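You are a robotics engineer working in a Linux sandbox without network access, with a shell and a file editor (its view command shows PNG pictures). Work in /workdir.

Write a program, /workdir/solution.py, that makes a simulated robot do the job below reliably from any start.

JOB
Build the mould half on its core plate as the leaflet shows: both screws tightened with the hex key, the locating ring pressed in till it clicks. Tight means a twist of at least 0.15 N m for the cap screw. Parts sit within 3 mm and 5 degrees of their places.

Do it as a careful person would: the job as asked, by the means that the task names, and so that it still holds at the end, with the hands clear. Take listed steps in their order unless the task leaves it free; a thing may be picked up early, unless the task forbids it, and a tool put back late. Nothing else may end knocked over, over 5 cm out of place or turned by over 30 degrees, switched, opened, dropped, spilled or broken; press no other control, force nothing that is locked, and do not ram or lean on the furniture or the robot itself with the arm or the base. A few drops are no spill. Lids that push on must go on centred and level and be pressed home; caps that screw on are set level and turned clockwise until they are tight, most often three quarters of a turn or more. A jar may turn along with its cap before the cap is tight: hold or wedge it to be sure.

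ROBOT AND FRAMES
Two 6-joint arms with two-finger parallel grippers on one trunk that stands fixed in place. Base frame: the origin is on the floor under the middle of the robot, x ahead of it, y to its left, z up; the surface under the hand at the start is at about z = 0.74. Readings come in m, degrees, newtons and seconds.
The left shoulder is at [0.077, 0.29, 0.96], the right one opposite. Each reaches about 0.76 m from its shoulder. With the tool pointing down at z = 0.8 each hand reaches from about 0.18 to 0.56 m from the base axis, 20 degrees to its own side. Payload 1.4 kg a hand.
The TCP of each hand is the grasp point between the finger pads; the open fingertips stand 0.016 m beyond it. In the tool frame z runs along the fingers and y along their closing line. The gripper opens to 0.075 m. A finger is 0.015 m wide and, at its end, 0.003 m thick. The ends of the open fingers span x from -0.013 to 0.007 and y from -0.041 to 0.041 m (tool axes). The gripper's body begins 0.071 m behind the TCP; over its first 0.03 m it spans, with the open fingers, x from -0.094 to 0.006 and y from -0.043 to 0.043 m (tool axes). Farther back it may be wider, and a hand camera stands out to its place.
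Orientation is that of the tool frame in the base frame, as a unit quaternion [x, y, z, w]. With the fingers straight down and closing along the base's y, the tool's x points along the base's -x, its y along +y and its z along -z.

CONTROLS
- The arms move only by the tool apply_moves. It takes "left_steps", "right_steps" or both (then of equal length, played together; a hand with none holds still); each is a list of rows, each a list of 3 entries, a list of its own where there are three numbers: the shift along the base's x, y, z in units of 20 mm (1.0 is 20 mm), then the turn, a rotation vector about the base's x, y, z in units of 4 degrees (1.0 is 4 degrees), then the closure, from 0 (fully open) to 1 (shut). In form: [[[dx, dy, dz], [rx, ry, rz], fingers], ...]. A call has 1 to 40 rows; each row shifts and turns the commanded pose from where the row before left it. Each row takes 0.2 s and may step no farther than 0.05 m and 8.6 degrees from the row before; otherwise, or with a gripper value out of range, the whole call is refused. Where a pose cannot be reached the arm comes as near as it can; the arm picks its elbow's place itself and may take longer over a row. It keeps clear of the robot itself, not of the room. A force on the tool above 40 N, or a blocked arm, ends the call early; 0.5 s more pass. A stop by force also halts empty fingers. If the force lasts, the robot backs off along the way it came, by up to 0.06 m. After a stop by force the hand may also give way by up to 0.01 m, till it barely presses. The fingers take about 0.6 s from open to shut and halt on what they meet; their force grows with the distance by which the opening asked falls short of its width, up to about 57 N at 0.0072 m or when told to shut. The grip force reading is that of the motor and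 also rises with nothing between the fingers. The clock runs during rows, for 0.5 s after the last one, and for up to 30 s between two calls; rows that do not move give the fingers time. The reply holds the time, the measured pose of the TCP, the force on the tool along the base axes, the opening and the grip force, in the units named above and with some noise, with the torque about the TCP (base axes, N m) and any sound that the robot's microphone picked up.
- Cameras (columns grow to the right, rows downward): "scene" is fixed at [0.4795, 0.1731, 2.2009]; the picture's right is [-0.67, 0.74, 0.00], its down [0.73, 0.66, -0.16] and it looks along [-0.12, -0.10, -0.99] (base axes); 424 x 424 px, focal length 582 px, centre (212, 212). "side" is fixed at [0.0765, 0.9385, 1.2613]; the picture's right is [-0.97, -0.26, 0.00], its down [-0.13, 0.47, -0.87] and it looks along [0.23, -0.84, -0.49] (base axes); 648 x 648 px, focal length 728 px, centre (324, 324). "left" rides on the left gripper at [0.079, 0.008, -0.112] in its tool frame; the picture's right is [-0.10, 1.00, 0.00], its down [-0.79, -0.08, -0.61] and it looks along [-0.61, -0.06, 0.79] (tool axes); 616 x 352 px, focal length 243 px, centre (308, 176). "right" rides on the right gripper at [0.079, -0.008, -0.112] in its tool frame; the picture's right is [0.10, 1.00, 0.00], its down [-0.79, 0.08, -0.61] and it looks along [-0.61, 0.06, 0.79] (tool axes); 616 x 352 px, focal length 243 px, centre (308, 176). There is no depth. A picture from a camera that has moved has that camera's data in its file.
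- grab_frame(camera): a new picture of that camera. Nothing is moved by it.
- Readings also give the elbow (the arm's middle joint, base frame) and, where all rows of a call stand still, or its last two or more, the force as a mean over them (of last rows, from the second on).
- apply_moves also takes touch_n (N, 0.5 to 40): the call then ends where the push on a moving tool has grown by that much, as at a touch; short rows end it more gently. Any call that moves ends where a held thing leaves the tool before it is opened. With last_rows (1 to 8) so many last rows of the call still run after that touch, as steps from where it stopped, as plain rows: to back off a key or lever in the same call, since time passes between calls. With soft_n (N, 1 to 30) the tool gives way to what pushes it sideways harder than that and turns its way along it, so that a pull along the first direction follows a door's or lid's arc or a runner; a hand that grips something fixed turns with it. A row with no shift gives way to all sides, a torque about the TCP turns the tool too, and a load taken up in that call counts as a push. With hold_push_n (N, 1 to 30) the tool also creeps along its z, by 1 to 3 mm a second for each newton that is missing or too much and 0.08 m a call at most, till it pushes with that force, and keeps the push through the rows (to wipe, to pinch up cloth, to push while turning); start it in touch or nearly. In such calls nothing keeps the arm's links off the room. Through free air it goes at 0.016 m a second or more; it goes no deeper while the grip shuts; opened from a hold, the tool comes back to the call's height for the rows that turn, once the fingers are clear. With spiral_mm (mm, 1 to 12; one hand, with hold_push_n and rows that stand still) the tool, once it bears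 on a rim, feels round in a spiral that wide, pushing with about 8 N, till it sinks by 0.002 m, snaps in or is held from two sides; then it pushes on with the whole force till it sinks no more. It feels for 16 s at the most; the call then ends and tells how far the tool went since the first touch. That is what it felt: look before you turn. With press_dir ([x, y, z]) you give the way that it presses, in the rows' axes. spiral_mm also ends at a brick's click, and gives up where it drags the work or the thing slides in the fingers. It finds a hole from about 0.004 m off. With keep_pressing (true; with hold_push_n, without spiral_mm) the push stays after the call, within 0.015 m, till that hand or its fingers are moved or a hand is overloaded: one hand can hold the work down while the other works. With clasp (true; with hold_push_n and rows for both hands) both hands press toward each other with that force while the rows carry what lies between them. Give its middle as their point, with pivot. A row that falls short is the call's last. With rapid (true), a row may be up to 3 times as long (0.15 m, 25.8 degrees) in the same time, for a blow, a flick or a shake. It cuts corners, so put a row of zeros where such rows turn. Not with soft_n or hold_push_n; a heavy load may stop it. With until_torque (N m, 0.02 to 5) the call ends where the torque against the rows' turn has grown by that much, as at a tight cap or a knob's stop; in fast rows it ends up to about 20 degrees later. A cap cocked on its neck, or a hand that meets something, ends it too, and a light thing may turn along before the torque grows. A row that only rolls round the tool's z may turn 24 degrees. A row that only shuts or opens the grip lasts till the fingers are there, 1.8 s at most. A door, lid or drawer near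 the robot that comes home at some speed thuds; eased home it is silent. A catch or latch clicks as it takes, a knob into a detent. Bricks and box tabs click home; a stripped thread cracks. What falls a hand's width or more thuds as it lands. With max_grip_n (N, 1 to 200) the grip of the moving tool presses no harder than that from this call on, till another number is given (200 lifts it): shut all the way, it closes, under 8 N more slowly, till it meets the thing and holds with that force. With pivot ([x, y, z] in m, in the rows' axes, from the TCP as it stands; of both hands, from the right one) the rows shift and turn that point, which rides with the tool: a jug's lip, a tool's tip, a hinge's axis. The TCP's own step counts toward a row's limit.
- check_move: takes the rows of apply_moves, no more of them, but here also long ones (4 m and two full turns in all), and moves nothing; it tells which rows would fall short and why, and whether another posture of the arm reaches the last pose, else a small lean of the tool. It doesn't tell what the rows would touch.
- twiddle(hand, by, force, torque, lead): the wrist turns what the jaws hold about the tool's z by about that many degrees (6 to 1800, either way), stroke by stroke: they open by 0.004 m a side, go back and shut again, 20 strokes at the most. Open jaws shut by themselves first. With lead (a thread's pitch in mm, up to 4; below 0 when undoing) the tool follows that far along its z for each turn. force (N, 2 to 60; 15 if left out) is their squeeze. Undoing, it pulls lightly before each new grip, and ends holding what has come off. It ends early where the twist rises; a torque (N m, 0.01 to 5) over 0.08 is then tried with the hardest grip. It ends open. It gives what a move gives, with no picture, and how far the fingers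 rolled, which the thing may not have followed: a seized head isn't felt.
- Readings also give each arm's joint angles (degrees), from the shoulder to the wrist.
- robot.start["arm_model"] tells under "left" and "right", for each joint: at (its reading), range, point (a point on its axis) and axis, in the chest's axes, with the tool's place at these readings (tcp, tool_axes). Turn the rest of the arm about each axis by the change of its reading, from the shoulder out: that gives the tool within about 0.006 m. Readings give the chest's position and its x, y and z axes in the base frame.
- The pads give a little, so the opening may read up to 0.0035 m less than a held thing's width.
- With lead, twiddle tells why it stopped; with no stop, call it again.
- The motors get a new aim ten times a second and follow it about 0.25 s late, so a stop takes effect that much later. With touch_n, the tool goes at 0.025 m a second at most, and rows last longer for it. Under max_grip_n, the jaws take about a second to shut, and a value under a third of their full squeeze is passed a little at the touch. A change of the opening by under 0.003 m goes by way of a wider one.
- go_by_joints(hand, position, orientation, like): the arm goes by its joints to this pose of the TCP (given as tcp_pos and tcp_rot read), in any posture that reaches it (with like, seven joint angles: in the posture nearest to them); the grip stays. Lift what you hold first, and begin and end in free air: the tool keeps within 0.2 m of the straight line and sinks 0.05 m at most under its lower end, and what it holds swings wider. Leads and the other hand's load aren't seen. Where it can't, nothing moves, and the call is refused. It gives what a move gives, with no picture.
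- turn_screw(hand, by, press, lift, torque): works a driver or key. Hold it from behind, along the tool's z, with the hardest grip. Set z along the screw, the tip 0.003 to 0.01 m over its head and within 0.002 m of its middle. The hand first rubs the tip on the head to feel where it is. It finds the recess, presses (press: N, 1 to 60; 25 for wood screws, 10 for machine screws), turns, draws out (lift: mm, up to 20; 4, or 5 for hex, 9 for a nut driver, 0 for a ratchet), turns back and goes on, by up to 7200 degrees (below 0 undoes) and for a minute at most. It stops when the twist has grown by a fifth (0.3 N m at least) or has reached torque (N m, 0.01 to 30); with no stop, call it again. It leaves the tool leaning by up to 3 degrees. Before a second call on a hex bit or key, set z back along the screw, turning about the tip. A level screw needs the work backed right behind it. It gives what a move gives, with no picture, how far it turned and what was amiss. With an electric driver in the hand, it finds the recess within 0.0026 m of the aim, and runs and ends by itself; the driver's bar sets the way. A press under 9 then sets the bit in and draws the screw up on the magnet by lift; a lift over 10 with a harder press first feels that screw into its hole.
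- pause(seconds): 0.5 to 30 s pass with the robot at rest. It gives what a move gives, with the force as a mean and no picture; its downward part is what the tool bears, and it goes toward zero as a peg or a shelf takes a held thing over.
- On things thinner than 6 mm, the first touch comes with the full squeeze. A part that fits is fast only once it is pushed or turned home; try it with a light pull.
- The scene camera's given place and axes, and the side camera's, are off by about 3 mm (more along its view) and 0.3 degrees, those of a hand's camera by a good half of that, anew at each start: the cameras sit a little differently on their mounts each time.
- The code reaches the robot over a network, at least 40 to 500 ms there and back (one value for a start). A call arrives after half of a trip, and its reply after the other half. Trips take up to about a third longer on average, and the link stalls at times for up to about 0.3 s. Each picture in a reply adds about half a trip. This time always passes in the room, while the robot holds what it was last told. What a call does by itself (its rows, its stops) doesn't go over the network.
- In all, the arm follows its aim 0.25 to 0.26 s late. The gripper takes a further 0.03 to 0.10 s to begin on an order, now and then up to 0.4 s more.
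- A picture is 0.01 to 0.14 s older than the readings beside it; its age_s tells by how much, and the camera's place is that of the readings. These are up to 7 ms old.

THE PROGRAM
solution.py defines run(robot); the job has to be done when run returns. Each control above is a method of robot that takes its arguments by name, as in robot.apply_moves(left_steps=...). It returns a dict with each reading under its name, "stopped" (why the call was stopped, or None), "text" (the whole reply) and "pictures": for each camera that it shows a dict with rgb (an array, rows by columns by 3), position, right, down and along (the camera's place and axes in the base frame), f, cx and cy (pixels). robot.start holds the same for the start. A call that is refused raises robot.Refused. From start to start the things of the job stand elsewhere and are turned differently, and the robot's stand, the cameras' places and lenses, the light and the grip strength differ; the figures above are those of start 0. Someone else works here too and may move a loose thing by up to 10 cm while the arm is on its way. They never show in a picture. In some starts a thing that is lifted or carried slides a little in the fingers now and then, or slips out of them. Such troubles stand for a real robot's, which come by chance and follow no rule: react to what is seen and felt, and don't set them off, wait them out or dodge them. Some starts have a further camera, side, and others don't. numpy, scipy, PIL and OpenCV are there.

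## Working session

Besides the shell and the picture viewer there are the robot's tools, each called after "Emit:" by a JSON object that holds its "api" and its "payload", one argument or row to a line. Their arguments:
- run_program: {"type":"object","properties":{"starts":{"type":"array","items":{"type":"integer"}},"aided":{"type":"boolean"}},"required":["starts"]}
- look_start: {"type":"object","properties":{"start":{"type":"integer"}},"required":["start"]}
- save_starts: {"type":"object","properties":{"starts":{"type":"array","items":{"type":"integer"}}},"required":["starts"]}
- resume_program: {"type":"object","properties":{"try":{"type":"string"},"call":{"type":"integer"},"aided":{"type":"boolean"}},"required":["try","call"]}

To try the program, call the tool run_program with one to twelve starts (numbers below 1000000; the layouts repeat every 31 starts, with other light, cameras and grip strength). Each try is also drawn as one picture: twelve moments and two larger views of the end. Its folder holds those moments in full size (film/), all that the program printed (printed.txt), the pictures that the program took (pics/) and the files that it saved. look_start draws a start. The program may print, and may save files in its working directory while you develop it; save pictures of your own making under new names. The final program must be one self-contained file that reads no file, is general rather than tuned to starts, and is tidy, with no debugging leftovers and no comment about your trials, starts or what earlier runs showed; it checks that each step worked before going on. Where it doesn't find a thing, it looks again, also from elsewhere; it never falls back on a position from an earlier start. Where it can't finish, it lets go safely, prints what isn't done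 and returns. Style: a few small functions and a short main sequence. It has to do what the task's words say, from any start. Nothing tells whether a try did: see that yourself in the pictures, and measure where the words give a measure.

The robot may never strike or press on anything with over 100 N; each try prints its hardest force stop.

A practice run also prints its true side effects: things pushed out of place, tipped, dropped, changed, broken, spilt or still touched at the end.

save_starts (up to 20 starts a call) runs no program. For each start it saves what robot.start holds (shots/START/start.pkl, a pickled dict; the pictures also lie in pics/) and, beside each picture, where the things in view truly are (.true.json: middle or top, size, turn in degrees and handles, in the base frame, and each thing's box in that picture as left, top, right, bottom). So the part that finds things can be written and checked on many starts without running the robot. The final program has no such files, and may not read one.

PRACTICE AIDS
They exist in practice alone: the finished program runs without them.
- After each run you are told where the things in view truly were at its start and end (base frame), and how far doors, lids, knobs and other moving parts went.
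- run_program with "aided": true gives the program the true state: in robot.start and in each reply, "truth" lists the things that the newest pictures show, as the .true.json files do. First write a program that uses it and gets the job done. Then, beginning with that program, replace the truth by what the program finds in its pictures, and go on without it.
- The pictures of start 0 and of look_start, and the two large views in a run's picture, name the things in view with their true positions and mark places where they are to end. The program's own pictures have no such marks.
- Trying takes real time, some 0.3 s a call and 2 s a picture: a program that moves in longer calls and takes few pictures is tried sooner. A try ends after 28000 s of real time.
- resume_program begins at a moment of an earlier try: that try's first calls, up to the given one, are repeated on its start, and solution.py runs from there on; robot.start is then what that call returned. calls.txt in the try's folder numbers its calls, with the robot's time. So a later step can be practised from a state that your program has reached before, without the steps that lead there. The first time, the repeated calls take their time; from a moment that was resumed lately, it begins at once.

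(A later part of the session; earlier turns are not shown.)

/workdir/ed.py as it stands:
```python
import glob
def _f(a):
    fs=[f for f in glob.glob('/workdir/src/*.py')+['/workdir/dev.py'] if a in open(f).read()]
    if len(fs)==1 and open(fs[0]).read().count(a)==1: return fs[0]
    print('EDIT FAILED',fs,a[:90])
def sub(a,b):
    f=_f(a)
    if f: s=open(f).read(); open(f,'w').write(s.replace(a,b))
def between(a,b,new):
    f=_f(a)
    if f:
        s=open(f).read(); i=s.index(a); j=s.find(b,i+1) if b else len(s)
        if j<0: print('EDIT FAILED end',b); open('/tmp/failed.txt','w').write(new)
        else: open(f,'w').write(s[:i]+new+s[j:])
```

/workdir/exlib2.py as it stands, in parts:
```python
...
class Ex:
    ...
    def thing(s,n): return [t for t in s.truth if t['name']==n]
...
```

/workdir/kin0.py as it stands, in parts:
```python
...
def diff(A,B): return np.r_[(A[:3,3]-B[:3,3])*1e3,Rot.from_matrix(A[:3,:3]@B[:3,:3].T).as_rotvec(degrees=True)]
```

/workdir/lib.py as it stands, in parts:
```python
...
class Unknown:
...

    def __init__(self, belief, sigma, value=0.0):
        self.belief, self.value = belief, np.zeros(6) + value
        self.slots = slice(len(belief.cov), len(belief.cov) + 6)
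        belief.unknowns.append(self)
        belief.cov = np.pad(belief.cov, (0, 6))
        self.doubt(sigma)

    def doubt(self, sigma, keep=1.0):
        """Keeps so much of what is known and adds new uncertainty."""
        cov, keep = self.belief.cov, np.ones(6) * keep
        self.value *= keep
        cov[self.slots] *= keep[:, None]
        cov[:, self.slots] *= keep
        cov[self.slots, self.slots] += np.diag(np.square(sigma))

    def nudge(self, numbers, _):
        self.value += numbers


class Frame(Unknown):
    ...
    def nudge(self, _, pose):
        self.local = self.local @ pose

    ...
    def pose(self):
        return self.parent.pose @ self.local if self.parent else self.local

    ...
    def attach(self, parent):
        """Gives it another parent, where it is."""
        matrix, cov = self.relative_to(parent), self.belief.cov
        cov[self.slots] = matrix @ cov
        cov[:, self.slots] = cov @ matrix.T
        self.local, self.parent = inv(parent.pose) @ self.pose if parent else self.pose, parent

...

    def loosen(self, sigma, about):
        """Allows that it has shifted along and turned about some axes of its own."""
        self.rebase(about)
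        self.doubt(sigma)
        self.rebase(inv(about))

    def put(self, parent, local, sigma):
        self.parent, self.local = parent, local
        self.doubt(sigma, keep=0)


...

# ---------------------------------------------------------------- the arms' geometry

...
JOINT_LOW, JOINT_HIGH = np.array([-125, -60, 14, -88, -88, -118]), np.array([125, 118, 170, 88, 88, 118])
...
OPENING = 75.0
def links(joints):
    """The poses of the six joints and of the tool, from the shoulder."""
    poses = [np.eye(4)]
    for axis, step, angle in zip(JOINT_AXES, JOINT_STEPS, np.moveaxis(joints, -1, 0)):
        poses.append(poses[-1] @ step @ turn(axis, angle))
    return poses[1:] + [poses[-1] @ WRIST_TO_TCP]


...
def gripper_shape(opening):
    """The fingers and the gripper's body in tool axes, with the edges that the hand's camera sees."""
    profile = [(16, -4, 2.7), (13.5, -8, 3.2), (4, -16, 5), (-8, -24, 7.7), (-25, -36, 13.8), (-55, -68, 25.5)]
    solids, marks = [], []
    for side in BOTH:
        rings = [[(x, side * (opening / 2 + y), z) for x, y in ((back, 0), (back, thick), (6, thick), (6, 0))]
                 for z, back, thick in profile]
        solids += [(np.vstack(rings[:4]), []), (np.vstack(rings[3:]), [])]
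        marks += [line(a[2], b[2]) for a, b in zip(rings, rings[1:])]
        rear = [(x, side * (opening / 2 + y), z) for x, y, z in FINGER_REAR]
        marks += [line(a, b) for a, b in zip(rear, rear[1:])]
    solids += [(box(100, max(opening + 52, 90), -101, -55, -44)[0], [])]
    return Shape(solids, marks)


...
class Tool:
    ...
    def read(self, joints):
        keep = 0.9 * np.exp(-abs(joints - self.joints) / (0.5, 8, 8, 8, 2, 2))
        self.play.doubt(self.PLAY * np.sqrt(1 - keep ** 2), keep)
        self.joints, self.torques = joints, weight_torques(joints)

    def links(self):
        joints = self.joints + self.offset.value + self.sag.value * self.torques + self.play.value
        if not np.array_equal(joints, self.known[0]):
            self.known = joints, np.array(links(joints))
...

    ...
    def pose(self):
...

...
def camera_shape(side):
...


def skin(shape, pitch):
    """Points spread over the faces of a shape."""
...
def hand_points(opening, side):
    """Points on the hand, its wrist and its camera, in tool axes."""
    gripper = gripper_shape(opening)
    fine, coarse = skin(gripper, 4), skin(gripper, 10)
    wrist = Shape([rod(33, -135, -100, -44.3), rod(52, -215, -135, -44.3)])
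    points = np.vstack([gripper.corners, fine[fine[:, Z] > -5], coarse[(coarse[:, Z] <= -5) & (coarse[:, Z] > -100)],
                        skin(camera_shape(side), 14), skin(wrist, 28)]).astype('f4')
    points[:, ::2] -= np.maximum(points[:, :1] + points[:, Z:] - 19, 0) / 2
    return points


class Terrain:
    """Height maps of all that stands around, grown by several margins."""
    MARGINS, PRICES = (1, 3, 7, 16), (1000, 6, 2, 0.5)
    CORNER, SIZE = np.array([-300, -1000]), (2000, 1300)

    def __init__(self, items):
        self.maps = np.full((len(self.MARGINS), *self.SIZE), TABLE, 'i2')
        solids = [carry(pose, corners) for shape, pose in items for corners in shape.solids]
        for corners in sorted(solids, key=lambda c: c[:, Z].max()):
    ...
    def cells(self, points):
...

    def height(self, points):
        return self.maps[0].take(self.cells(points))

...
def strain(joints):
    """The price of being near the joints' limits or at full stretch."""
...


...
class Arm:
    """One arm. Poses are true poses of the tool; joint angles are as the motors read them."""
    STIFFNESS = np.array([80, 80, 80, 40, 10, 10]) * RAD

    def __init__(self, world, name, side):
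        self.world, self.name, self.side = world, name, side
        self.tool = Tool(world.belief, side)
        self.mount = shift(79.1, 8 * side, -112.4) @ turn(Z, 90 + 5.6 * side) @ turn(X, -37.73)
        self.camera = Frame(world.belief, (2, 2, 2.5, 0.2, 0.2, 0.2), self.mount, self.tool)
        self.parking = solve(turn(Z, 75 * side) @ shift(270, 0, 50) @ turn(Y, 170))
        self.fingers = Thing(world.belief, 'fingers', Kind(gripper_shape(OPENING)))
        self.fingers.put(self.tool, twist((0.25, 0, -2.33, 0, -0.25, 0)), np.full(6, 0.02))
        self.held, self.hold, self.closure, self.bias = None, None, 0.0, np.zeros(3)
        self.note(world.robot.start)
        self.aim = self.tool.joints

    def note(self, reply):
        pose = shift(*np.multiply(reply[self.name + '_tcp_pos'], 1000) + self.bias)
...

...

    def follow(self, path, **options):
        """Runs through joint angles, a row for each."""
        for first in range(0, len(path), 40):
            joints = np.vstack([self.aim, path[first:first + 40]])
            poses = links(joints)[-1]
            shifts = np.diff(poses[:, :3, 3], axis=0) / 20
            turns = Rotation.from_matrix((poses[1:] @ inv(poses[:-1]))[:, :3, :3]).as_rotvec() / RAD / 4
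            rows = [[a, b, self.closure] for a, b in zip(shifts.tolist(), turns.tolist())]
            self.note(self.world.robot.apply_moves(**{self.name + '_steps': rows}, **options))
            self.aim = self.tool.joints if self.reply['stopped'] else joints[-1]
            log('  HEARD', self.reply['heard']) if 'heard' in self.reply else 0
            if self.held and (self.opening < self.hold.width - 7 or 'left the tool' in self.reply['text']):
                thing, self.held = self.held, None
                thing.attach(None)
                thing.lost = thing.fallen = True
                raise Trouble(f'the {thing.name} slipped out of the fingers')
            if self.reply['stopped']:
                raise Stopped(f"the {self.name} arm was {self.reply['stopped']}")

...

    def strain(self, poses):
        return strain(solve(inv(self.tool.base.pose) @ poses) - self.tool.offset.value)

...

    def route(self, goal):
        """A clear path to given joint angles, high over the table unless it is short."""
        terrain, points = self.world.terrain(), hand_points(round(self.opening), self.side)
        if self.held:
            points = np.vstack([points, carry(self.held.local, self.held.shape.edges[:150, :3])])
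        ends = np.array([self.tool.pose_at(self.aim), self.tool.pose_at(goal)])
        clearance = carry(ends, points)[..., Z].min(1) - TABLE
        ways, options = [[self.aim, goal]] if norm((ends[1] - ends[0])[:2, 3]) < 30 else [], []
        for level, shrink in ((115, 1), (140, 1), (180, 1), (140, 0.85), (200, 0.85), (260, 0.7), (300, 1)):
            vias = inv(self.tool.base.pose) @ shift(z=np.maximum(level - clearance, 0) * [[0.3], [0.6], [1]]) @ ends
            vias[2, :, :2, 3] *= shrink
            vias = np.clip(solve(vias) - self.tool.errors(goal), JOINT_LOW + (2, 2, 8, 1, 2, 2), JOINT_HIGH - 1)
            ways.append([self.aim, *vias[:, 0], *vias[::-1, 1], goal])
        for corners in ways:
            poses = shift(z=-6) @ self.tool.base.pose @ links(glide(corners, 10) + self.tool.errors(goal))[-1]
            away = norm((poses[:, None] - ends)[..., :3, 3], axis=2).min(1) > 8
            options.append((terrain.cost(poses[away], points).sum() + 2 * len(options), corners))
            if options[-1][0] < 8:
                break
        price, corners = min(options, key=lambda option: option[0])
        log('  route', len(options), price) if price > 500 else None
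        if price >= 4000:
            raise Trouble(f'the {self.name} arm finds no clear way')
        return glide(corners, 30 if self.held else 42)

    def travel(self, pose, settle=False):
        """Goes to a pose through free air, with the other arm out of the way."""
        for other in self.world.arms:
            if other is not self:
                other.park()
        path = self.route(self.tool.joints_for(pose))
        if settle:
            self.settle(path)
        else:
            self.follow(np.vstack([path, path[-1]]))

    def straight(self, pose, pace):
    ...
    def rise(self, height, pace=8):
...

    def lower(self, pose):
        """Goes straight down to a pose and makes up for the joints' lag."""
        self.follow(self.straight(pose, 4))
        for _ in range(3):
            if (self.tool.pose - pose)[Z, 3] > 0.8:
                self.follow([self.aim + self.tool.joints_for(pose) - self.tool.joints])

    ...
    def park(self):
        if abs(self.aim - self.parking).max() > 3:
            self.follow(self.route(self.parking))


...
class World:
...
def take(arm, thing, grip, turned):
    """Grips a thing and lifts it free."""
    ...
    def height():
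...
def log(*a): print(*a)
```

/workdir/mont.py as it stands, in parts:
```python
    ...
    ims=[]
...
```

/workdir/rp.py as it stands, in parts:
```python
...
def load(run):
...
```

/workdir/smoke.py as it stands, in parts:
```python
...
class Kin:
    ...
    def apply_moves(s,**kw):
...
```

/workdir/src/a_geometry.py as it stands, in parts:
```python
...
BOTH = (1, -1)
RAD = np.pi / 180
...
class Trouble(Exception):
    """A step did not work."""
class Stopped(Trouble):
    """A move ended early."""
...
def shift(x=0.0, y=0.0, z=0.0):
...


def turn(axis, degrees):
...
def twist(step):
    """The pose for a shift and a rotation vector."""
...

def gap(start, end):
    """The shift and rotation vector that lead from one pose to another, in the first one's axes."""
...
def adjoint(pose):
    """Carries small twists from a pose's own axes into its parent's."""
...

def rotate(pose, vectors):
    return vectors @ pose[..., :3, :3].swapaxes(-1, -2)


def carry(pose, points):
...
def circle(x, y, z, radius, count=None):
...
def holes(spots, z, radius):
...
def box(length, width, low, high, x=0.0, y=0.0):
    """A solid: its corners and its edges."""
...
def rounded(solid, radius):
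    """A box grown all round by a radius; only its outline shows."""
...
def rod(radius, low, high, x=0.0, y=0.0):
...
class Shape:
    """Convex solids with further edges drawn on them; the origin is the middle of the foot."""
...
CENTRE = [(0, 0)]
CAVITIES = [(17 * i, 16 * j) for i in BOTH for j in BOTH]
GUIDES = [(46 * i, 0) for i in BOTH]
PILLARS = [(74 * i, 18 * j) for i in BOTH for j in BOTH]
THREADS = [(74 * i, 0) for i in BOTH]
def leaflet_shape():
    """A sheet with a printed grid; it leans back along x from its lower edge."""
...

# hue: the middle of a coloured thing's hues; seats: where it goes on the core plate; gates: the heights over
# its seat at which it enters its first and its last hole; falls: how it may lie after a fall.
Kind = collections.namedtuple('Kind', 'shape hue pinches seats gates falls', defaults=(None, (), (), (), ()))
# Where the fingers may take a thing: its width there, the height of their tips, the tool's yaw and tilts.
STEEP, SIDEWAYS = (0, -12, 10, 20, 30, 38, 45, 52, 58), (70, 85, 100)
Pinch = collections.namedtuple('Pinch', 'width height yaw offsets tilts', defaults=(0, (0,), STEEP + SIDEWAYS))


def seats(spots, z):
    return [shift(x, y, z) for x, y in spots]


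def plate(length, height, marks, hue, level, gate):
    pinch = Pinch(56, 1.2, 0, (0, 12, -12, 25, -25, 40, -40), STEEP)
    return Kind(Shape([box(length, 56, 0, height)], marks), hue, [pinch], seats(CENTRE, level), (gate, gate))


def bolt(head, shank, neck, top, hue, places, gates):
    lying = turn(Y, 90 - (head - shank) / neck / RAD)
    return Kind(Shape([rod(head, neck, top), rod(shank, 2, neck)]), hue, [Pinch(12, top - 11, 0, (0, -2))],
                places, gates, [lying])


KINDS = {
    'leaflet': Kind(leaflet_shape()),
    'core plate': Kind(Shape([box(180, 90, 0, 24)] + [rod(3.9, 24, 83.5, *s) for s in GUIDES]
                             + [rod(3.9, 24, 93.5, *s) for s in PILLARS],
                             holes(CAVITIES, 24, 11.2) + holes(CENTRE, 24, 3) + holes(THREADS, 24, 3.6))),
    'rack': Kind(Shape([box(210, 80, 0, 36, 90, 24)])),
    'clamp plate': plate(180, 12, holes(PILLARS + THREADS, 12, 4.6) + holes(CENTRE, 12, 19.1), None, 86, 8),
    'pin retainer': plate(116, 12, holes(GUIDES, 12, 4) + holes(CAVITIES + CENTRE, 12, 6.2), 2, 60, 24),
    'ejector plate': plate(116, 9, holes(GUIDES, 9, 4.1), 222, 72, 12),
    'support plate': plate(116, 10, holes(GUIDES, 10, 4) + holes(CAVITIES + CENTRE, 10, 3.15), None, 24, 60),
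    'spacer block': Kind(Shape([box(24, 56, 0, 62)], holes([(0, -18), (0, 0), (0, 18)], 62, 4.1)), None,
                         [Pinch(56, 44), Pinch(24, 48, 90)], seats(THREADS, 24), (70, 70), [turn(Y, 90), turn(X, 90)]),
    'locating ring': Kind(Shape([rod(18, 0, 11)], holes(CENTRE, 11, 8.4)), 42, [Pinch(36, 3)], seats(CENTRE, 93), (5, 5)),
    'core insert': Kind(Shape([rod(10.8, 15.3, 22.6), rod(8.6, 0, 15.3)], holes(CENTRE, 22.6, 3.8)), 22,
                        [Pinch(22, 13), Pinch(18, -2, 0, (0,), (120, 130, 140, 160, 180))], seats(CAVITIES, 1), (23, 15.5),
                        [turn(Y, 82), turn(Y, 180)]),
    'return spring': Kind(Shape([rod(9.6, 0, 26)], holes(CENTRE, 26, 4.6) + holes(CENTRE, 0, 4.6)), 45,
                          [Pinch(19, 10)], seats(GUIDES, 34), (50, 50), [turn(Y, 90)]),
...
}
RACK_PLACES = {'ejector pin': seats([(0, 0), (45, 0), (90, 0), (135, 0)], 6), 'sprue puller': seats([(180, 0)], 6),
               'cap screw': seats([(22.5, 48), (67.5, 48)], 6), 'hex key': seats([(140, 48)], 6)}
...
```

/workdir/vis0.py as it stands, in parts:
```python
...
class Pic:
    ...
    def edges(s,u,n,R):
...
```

```bash
cd /workdir; for d in runs/010*; do awk -v d=$d '/ plan /{k=$3" "$4} / left /{print k, d, $0}' $d/out.txt; done | sed 's/  */ /g; s/\[ /[/g' | python3 -c "
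import sys,re,collections,numpy as np
np.set_printoptions(precision=2,suppress=True,linewidth=150)
D=collections.defaultdict(list)
for l in sys.stdin:
    g=re.findall(r'\[([^\]]*)\]',l); k=' '.join(l.split()[:2])
    if 'left True' not in l or len(g)<3: print(l.strip()[:110]); continue
    v=np.array((g[1]+' '+g[2]).split(),float); D[k].append(v)
    if v[0]<.55 or abs(v[5])>1.6: print(l.strip()[:110])
for k,v in D.items(): v=np.array(v); print(k,len(v),'sup',np.quantile(v[:,0],[0,.5]),'share',np.quantile(v[:,1],[0,.5]),'z',np.quantile(v[:,5],[0,.5,1]))
"; grep -h HEARD runs/010*/out.txt | cut -d' ' -f2- | sort | uniq -c
```

```text
core insert runs/010_start1 [88] left True [0.47 0.31 0.39] [0.03 -0.12 0.27 0.11 0.03 0. ]
core insert runs/010_start13 [70] left True [0.75 0.56 5.39] [-0.28 0.06 3.16 -0.5 -2.44 0. ]
core insert runs/010_start13 [70] plan core insert left tilt 20 x 0 w 22 price 5.3 take 0.4 use 4.2
core insert runs/010_start13 [112] plan core insert left tilt 20 x 0 w 22 price 4.9 take 0.9 use 3.7
support plate runs/010_start13 [207] plan support plate left tilt 10 x 0 w 56 price 0.9 take 0.1 use 0.7
return spring runs/010_start13 [234] plan return spring left tilt 30 x 0 w 19 price 2.6 take 1.3 use 1.3
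return spring runs/010_start13 [261] plan return spring left tilt 0 x 0 w 19 price 3.5 take 2.8 use 0.6
pin retainer runs/010_start13 [281] plan pin retainer left tilt 10 x 0 w 56 price 0.8 take 0.4 use 0.2
support plate runs/010_start14 [168] plan support plate left tilt 45 x 0 w 56 price 14.3 take 5.1 use 0.6
core insert runs/010_start17 [41] plan core insert left tilt 20 x 0 w 22 price 4.9 take 0.4 use 4.5
support plate runs/010_start17 [272] plan support plate left tilt 20 x 0 w 56 price 1.3 take 0.4 use 1.0
support plate runs/010_start17 [294] plan support plate left tilt 20 x 0 w 56 price 1.4 take 0.4 use 1.0
return spring runs/010_start17 [318] plan return spring left tilt 38 x 0 w 19 price 3.4 take 1.7 use 1.4
return spring runs/010_start17 [342] plan return spring left tilt 0 x 0 w 19 price 1.5 take 0.4 use 0.8
pin retainer runs/010_start17 [362] plan pin retainer left tilt 20 x 0 w 56 price 0.9 take 0.4 use 0.5
ejector pin runs/010_start17 [498] left None [0.87 0.14 0.63] [0. 0.11 0.07 -0.33 -0. 0. ]
ejector plate runs/010_start17 [573] plan ejector plate left tilt 30 x 0 w 56 price 2.3 take 1.6 use 0.5
spacer block runs/010_start17 [600] plan spacer block left tilt 30 x 0 w 24 price 8.1 take 2.6 use 1.5
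spacer block runs/010_start17 [624] plan spacer block left tilt -12 x 0 w 56 price 2.5 take 0.3 use 1.0
clamp plate runs/010_start17 [649] plan clamp plate left tilt 10 x 0 w 56 price 1.5 take 0.4 use 0.6
cap screw runs/010_start17 [727] left True [0.75 0.34 3.56] [-0.09 -0.02 4.05 0.03 -2.73 0. ]
locating ring runs/010_start17 [1052] plan locating ring left tilt 30 x 0 w 36 price 2.2 take 0.9 use 1.0
locating ring runs/010_start17 [1080] left True [0.85 0.84 3.29] [0. 0.06 3.46 0.07 2.7 -0. ]
support plate runs/010_start22 [147] plan support plate left tilt 30 x 0 w 56 price 3.3 take 0.8 use 0.7
return spring runs/010_start22 [195] plan return spring left tilt 20 x 0 w 19 price 8.7 take 3.3 use 1.1
pin retainer runs/010_start22 [223] plan pin retainer left tilt 38 x 0 w 56 price 2.7 take 1.3 use 0.1
ejector plate runs/010_start22 [420] plan ejector plate left tilt 38 x 0 w 56 price 3.3 take 1.9 use 0.1
spacer block runs/010_start22 [478] plan spacer block left tilt 20 x 0 w 56 price 10.4 take 8.3 use 0.7
cap screw runs/010_start22 [554] left True [0.84 0.31 2.77] [-0.09 0.02 5.07 0.17 -2.18 -0. ]
cap screw runs/010_start22 [579] left True [0.77 0.32 3.4 ] [-0.08 0. 5.57 -0.07 -2.47 -0. ]
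hex key runs/010_start22 [777] left True [0.77 0.97 11.02] [-0.24 0.14 12.17 0.27 -2.94 -0.48]
core insert runs/010_start4 [29] plan core insert left tilt 20 x 0 w 22 price 4.5 take 0.4 use 3.8
core insert runs/010_start4 [99] plan core insert left tilt 20 x 0 w 22 price 4.4 take 0.4 use 3.8
core insert runs/010_start4 [173] left True [0.84 0.63 5.65] [-0.29 0.03 3.56 0.08 -2.63 -0. ]
support plate runs/010_start4 [199] plan support plate left tilt 30 x 0 w 56 price 12.9 take 11.6 use 0.9
return spring runs/010_start4 [228] plan return spring left tilt 0 x 0 w 19 price 2.8 take 2.0 use 0.8
return spring runs/010_start4 [233] plan return spring left tilt -12 x 0 w 19 price 2.3 take 0.5 use 0.8
return spring runs/010_start4 [255] plan return spring left tilt 0 x 0 w 19 price 1.7 take 0.2 use 0.7
pin retainer runs/010_start4 [277] plan pin retainer left tilt -12 x 0 w 56 price 0.9 take 0.2 use 0.4
ejector plate runs/010_start4 [408] plan ejector plate left tilt 20 x 0 w 56 price 0.9 take 0.4 use 0.4
spacer block runs/010_start4 [432] plan spacer block left tilt -12 x 0 w 56 price 1.3 take 0.2 use 1.1
spacer block runs/010_start4 [457] plan spacer block left tilt 30 x 0 w 56 price 5.7 take 4.0 use 0.7
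cap screw runs/010_start4 [539] left True [0.77 0.34 4.39] [-0.09 -0.01 4.92 0.23 -2.99 0. ]
cap screw runs/010_start4 [569] left True [0.79 0.35 4.44] [-0.1 0.01 5.88 0.05 -2.89 -0. ]
return spring runs/010_start5 [139] plan return spring left tilt 10 x 0 w 19 price 1.1 take 0.2 use 0.8
return spring runs/010_start5 [164] plan return spring left tilt 30 x 0 w 19 price 2.8 take 1.4 use 0.7
pin retainer runs/010_start5 [187] plan pin retainer left tilt 10 x 0 w 56 price 1.1 take 0.3 use 0.3
ejector plate runs/010_start5 [337] plan ejector plate left tilt 20 x 0 w 56 price 0.9 take 0.4 use 0.3
spacer block runs/010_start5 [365] plan spacer block left tilt 10 x 0 w 56 price 1.2 take 0.1 use 1.0
spacer block runs/010_start5 [388] plan spacer block left tilt 38 x 0 w 56 price 4.8 take 2.9 use 0.7
clamp plate runs/010_start5 [412] plan clamp plate left tilt 20 x 0 w 56 price 1.0 take 0.4 use 0.4
clamp plate runs/010_start5 [440] left True [0.89 0.65 6.73] [0.19 0.01 -1.86 0.11 -0.62 -0.12]
cap screw runs/010_start5 [486] left True [0.75 0.32 2.23] [-0.08 0.01 5.47 0.09 -1.83 0. ]
hex key runs/010_start5 [683] left True [0.35 0.78 5.1 ] [-0.04 -0.17 -0.72 0.68 -0.67 0.18]
return spring runs/010_start9 [310] plan return spring left tilt -12 x 0 w 19 price 5.1 take 0.5 use 1.3
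pin retainer runs/010_start9 [335] plan pin retainer left tilt 20 x 0 w 56 price 2.1 take 1.1 use 0.5
ejector pin runs/010_start9 [443] left None [0.12 0.36 4.11] [-0. 0. 0. 0. 0. 0.]
ejector plate runs/010_start9 [515] plan ejector plate left tilt 20 x 12 w 56 price 7.6 take 4.5 use 0.5
ejector plate runs/010_start9 [562] left True [0.83 0.63 16.66] [0.33 0.09 5.93 5.42 -2.67 -0.1 ]
spacer block runs/010_start9 [562] plan spacer block left tilt 38 x 0 w 56 price 3.7 take 1.2 use 1.1
spacer block runs/010_start9 [586] plan spacer block left tilt 20 x 0 w 56 price 1.4 take 0.4 use 1.0
cap screw runs/010_start9 [667] left True [0.75 0.31 2.3 ] [-0.05 -0.01 4.49 0.22 -2.04 0. ]
core insert 37 sup [0.47 0.86] share [0.22 0.52] z [-0.1   0.37  3.56]
support plate 7 sup [0.87 0.93] share [0.47 0.65] z [0.05 0.61 0.71]
return spring 14 sup [0.55 0.81] share [0.73 0.91] z [-0.74  0.21  0.92]
pin retainer 7 sup [0.87 0.91] share [0.69 0.88] z [-0.26  0.12  0.39]
sprue puller 7 sup [0.73 0.82] share [0.18 0.23] z [-0.42  0.22  0.62]
ejector pin 24 sup [0.61 0.94] share [0.19 0.2 ] z [-0.4  -0.11  0.3 ]
ejector plate 5 sup [0.83 0.86] share [0.58 0.63] z [-0.69 -0.51  5.93]
spacer block 10 sup [0.68 0.81] share [0.46 0.69] z [-0.16  0.1   0.36]
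clamp plate 5 sup [0.78 0.85] share [0.64 0.66] z [-1.86 -0.42  0.64]
cap screw 9 sup [0.62 0.75] share [0.31 0.32] z [1.05 4.92 5.88]
hex key 4 sup [0.35 0.8 ] share [0.78 0.82] z [-0.72  0.21 12.17]
locating ring 1 sup [0.85 0.85] share [0.84 0.84] z [3.46 3.46 3.46]
      1   HEARD snap
      1   HEARD thud
```

```bash
cd /workdir; python - <<'EOF'
from ed import *
# ---------------- geometry
sub('''def rotate(pose, vectors):''','''def spread_of(sigma, about=np.eye(4)):
    """The covariance of a pose that may be shifted along and turned about some axes, given in its own."""
    return adjoint(about) @ np.diag(np.square(sigma)) @ adjoint(about).T


def level_axes(pose):
    """The base frame's axes at a pose's origin, in the pose's own axes."""
    return inv(pose) @ shift(*pose[:3, 3])


def rotate(pose, vectors):''')
between("# hue: the middle","RACK_PLACES =",'''# hue: the middle of a coloured thing's hues; seats: where it goes on the core plate; gates: the heights over
# its seat at which it enters a hole; falls: how it may lie after a fall.
Kind = collections.namedtuple('Kind', 'shape hue pinches seats gates falls', defaults=(None, (), (), (), ()))
# Where the fingers may take a thing: its width there, the height of their tips, the tool's yaw and shifts.
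Pinch = collections.namedtuple('Pinch', 'width height yaw offsets', defaults=(0, (0,)))


def seats(spots, z):
    return [shift(x, y, z) for x, y in spots]


def plate(length, height, marks, hue, level, gate):
    pinch = Pinch(56, 0.8, 0, (0, 12, -12, 25, -25, 40, -40))
    return Kind(Shape([box(length, 56, 0, height)], marks), hue, [pinch], seats(CENTRE, level), [gate])


def bolt(head, shank, neck, top, hue, places, gates):
    lying = turn(Y, 90 - (head - shank) / neck / RAD)
    return Kind(Shape([rod(head, neck, top), rod(shank, 1.6, neck)]), hue, [Pinch(12, top - 11.5)], places, gates, [lying])


KINDS = {
    'leaflet': Kind(leaflet_shape()),
    'core plate': Kind(Shape([box(180, 90, 0, 24)] + [rod(3.9, 24, 83.5, *s) for s in GUIDES]
                             + [rod(3.9, 24, 93.5, *s) for s in PILLARS],
                             holes(CAVITIES, 24, 11.2) + holes(CENTRE, 24, 3) + holes(THREADS, 24, 3.6))),
    'rack': Kind(Shape([box(210, 80, 0, 36, 90, 24)])),
    'clamp plate': plate(180, 12, holes(PILLARS + THREADS, 12, 4.6) + holes(CENTRE, 12, 19.1), None, 86, 8),
    'pin retainer': plate(116, 12, holes(GUIDES, 12, 4) + holes(CAVITIES + CENTRE, 12, 6.2), 2, 60, 24),
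    'ejector plate': plate(116, 9, holes(GUIDES, 9, 4.1), 222, 72, 12),
    'support plate': plate(116, 10, holes(GUIDES, 10, 4) + holes(CAVITIES + CENTRE, 10, 3.15), None, 24, 60),
    'spacer block': Kind(Shape([box(24, 56, 0, 62)], [circle(0, y, z, 4.1) for y in (-18, 0, 18) for z in (0, 62)]), None,
                         [Pinch(56, 42), Pinch(24, 46, 90)], seats(THREADS, 24), [70], [turn(Y, 90), turn(X, 90)]),
    'locating ring': Kind(Shape([rod(18, 0, 11)], holes(CENTRE, 11, 8.4)), 42, [Pinch(36, 2)], seats(CENTRE, 93), [5]),
    'core insert': Kind(Shape([rod(10.8, 15.3, 22.6), rod(8.6, 0, 15.3)], holes(CENTRE, 22.6, 3.8) + holes(CENTRE, 0, 3.1)),
                        22, [Pinch(22, 12.5), Pinch(18, -1)], seats(CAVITIES, 1), [23, 15.5], [turn(Y, 82), turn(Y, 180)]),
    'return spring': Kind(Shape([rod(9.6, 0, 26)], holes(CENTRE, 26, 4.6) + holes(CENTRE, 0, 4.6)), 45,
                          [Pinch(19, 8)], seats(GUIDES, 34), [50], [turn(Y, 90)]),
    'sprue puller': bolt(5.7, 2.85, 51, 57, 44, seats(CENTRE, 15), [57, 50, 19]),
    'ejector pin': bolt(5.6, 2.85, 63, 69, None, seats(CAVITIES, 3), [69, 62, 31, 21]),
    'cap screw': bolt(6.1, 3.6, 81.2, 88.9, None, seats(THREADS, 23.5), [74.5, 62.5]),
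    'hex key': Kind(Shape([rounded(box(61.7, 8, 74.6, 84), 4), rod(3.2, 1, 70.6)]), 18, [Pinch(16, 70), Pinch(70, 71, 90)],
                    (), [30], [turn(X, 86.5)]),
}
''')
# ---------------- belief
between("    def __init__(self, belief, sigma, value=0.0):","    def nudge(self, numbers, _):",'''    def __init__(self, belief, sigma, value=0.0):
        self.belief, self.value = belief, np.zeros(6) + value
        self.slots = slice(len(belief.cov), len(belief.cov) + 6)
        belief.unknowns.append(self)
        belief.cov = np.pad(belief.cov, (0, 6))
        self.doubt(spread_of(sigma))

    def doubt(self, spread, keep=1.0):
        """Keeps so much of what is known and adds new uncertainty."""
        cov, keep = self.belief.cov, np.ones(6) * keep
        self.value *= keep
        cov[self.slots] *= keep[:, None]
        cov[:, self.slots] *= keep
        cov[self.slots, self.slots] += spread

''')
between("    def loosen(self, sigma, about):","# ---------------------------------------------------------------- the arms",'''    def put(self, parent, local, spread):
        self.parent, self.local = parent, local
        self.doubt(spread, keep=0)


class Thing(Frame):
    """A thing of the job. Its holes are those on the rack and the core plate in which it may stand."""

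    def __init__(self, belief, name, kind):
        super().__init__(belief, np.ones(6), np.eye(4))
        self.name, self.kind, self.shape = name, kind, kind.shape
        self.lost, self.fallen, self.fitted = True, False, False
        self.seen, self.match, self.holes = None, None, {}
        self.round = abs(self.shape.size[X] - self.shape.size[Y]) < 0.1
        self.symmetries = turn(Z, np.arange(0, 360, 15 if self.round else 180))

    @property
    def known(self):
        return not self.lost and getattr(self.parent, 'known', True)

    @property
    def upright(self):
        return self.pose[Z, Z] > 0.9

    def sits(self, base, seat, slack=2.5):
        """Whether it is in a seat, at most so far above its floor."""
        x, y, z = (self.local - seat)[:3, 3]
        return not self.lost and self.parent is base and np.hypot(x, y) < 2.5 and z < slack

    def resting(self, attitude):
        """Its pose on a level at the origin."""
        return shift(z=-carry(attitude, self.shape.corners)[:, Z].min()) @ attitude

    def rests(self, toppled):
        """The ways in which it may rest on a level; the things from the rack cannot stand."""
        attitudes = [np.eye(4), *(self.kind.falls if toppled else ())]
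        return [self.resting(attitude) for attitude in attitudes[self.name in RACK_PLACES:]]


''')
sub("self.play.doubt(self.PLAY * np.sqrt(1 - keep ** 2), keep)","self.play.doubt(spread_of(self.PLAY * np.sqrt(1 - keep ** 2)), keep)")
sub("profile = [(16, -4, 2.7), (13.5, -8, 3.2), (4, -16, 5),","profile = [(16, -7.5, 2.7), (13.5, -9.5, 3.2), (4, -16, 5),")
between("    points = np.vstack([gripper.corners, fine[","class Terrain:",'''    tips = [(x, way * (opening / 2 + y), 17) for x in (-8.5, 6.3) for way in BOTH for y in (0, 2.7)]
    return np.vstack([tips, gripper.corners, fine[fine[:, Z] > -5], coarse[(coarse[:, Z] <= -5) & (coarse[:, Z] > -100)],
                      skin(camera_shape(side), 14), skin(wrist, 28)]).astype('f4')


''')
# ---------------- arm
sub("    STIFFNESS = np.array([80, 80, 80, 40, 10, 10]) * RAD\n","    STIFFNESS = np.array([80, 80, 80, 40, 10, 10]) * RAD\n    LAG = np.array([0.19, 0.36, 0.29, 0.22, 0.18, 0.22])\n")
sub("twist((0.25, 0, -2.33, 0, -0.25, 0)), np.full(6, 0.02))","twist((0.25, 0, -2.33, 0, -0.25, 0)), spread_of(np.full(6, 0.02)))")
sub("        self.aim = self.tool.joints\n\n    def note(","        self.aim, self.lead = self.tool.joints, np.zeros(6)\n\n    def note(")
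between("    def follow(self, path, **options):","    def strain(self, poses):",'''    def rows(self, path, leading):
        """The rows for a path; leading, each joint is sent ahead by as much as its friction holds it back."""
        orders = [self.aim + self.lead]
        for joints in path:
            self.lead = leading * np.clip(self.lead + 5 * (joints - self.aim), -self.LAG, self.LAG)
            self.aim = joints
            step = gap(links(orders[-1])[-1], links(joints + self.lead)[-1])
            pieces = int(max(norm(step[:3]) / 48, norm(step[3:]) / 8.4))
            orders += list(np.linspace(orders[-1], joints + self.lead, 2 + pieces + pieces // 2)[1:])
        poses = links(np.array(orders))[-1]
        shifts = np.diff(poses[:, :3, 3], axis=0) / 20
        turns = Rotation.from_matrix((poses[1:] @ inv(poses[:-1]))[:, :3, :3]).as_rotvec() / RAD / 4
        return [[a, b, self.closure] for a, b in zip(shifts.tolist(), turns.tolist())]

    def follow(self, path, leading=True, **options):
        """Runs through joint angles, a row for each."""
        rows = self.rows(np.clip(path, JOINT_LOW - 1, JOINT_HIGH + 1), leading)
        for first in range(0, len(rows), 40):
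            self.note(self.world.robot.apply_moves(**{self.name + '_steps': rows[first:first + 40]}, **options))
            self.world.sounds += str(self.reply.get('heard', ''))
            log('  HEARD', self.reply['heard']) if 'heard' in self.reply else 0
            if self.reply['stopped']:
                self.aim, self.lead = self.tool.joints, np.zeros(6)
            if self.held and (self.opening < self.hold.width - 7 or 'left the tool' in self.reply['text']):
                thing, self.held = self.held, None
                thing.attach(None)
                thing.lost = thing.fallen = True
                log('  SLIP', thing.pose[:3, 3], self.reply['stopped'])
                raise Trouble(f'the {thing.name} slipped out of the fingers')
            if self.reply['stopped']:
                raise Stopped(f"the {self.name} arm was {self.reply['stopped']}")

    def settle(self, path, swing=0.7):
        """Follows a path in free air and rocks the joints at its end, so that friction leaves them on their aim."""
        rocking = np.outer(swing * np.array([1, -0.85, 0.7, -0.55, 0.4, -0.25, 0, 0]), (1, 1, -1, 1.5, 1.5, 1.5))
        self.follow(np.vstack([path, path[-1] + rocking]), leading=False)
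        miss = self.tool.joints - self.aim
        self.aim = self.aim + miss * np.clip(abs(miss) / 0.5, 0.3, 1)

    def relax(self):
        """Takes all push off the tool."""
        self.follow([self.tool.joints], leading=False)

    def grip(self, opening):
        self.closure = float(np.clip(1 - opening / OPENING, 0, 1))
        self.follow([self.aim] * 3, leading=False)

''')
sub('''            self.follow(np.vstack([path, path[-1]]))
''','''            self.follow(np.vstack([path, path[-1]]), leading=False)
            miss = self.tool.joints - self.aim
            self.aim = self.aim + miss - np.clip(miss, -0.8, 0.8)
''')
sub('''    def lower(self, pose):''','''    def draw_clear(self):
        """Rises till the hand and what it holds are above all that stands near them."""
        points, terrain = carry(self.tool.pose, self.points()), self.world.terrain()
        depth = (terrain.height(points, 2) + 12 - points[:, Z]).max()
        if depth > 0:
            self.relax()
            self.rise(min(depth, 100) + 6, 5)

    def lower(self, pose):''')
sub('''    def route(self, goal):
        """A clear path to given joint angles, high over the table unless it is short."""
        terrain, points = self.world.terrain(), hand_points(round(self.opening), self.side)
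        if self.held:
            points = np.vstack([points, carry(self.held.local, self.held.shape.edges[:150, :3])])
''','''    def points(self):
        """Points on the hand and on what it holds, in tool axes."""
        points = hand_points(round(self.opening), self.side)
        return np.vstack([points, carry(self.held.local, self.held.shape.edges[:200, :3])]) if self.held else points

    def route(self, goal):
        """A clear path to given joint angles, high over the table unless it is short."""
        terrain, points = self.world.terrain(), self.points()
''')
sub('''    def height(self, points):
        return self.maps[0].take(self.cells(points))''','''    def height(self, points, grown=0):
        return self.maps[grown].take(self.cells(points))''')
sub("self.follow(self.route(self.parking))","self.follow(self.route(self.parking), leading=False)")
EOF
python - <<'EOF'
from rp import *
for r,n in (('010_start1',142),('010_start7',65),('010_start17',287),('010_start9',675)):
    for i,(nm,kw,o) in enumerate(load(r)):
        if n-3<=i<=n and nm=='apply_moves':
            s='left' if 'left_steps' in kw else 'right'; print(r,i,len(kw[s+'_steps']),o['time'],o[s+'_tcp_pos'],o['stopped'],o[s+'_gripper_width'])
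        if i>n: break
EOF
```

```text
010_start1 139 3 256.1 [0.3112, -0.3198, 0.7676] None 0.0209
010_start1 140 6 258.0 [0.308, -0.3197, 0.7955] None 0.0209
010_start1 142 27 260.5 [0.3558, -0.2742, 0.8929] stopped in row 8 (right hand): the held thing left the tool; the commanded pose is now the measured one 0.0
010_start7 62 3 123.5 [0.6415, -0.323, 0.7671] None 0.0207
010_start7 63 6 125.5 [0.638, -0.3222, 0.789] None 0.0207
010_start7 65 27 128.7 [0.5805, -0.2061, 0.8717] stopped in row 11 (right hand): the held thing left the tool; the commanded pose is now the measured one 0.0001
010_start17 284 3 740.1 [0.4977, 0.3756, 0.7557] None 0.0555
010_start17 285 6 742.3 [0.4907, 0.3744, 0.7738] None 0.0555
010_start17 287 25 746.1 [0.5104, 0.2628, 0.8756] stopped in row 10 (left hand): the held thing left the tool; the commanded pose is now the measured one 0.0002
010_start9 672 7 1360.5 [0.5296, -0.2496, 0.8387] None 0.0258
010_start9 673 1 1361.2 [0.5285, -0.2487, 0.8333] None 0.0258
010_start9 674 3 1362.6 [0.5281, -0.248, 0.8327] None 0.0118
010_start9 675 15 1365.1 [0.5259, -0.2487, 0.8824] stopped in row 10 (right hand): the held thing left the tool; the commanded pose is now the measured one 0.0
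```

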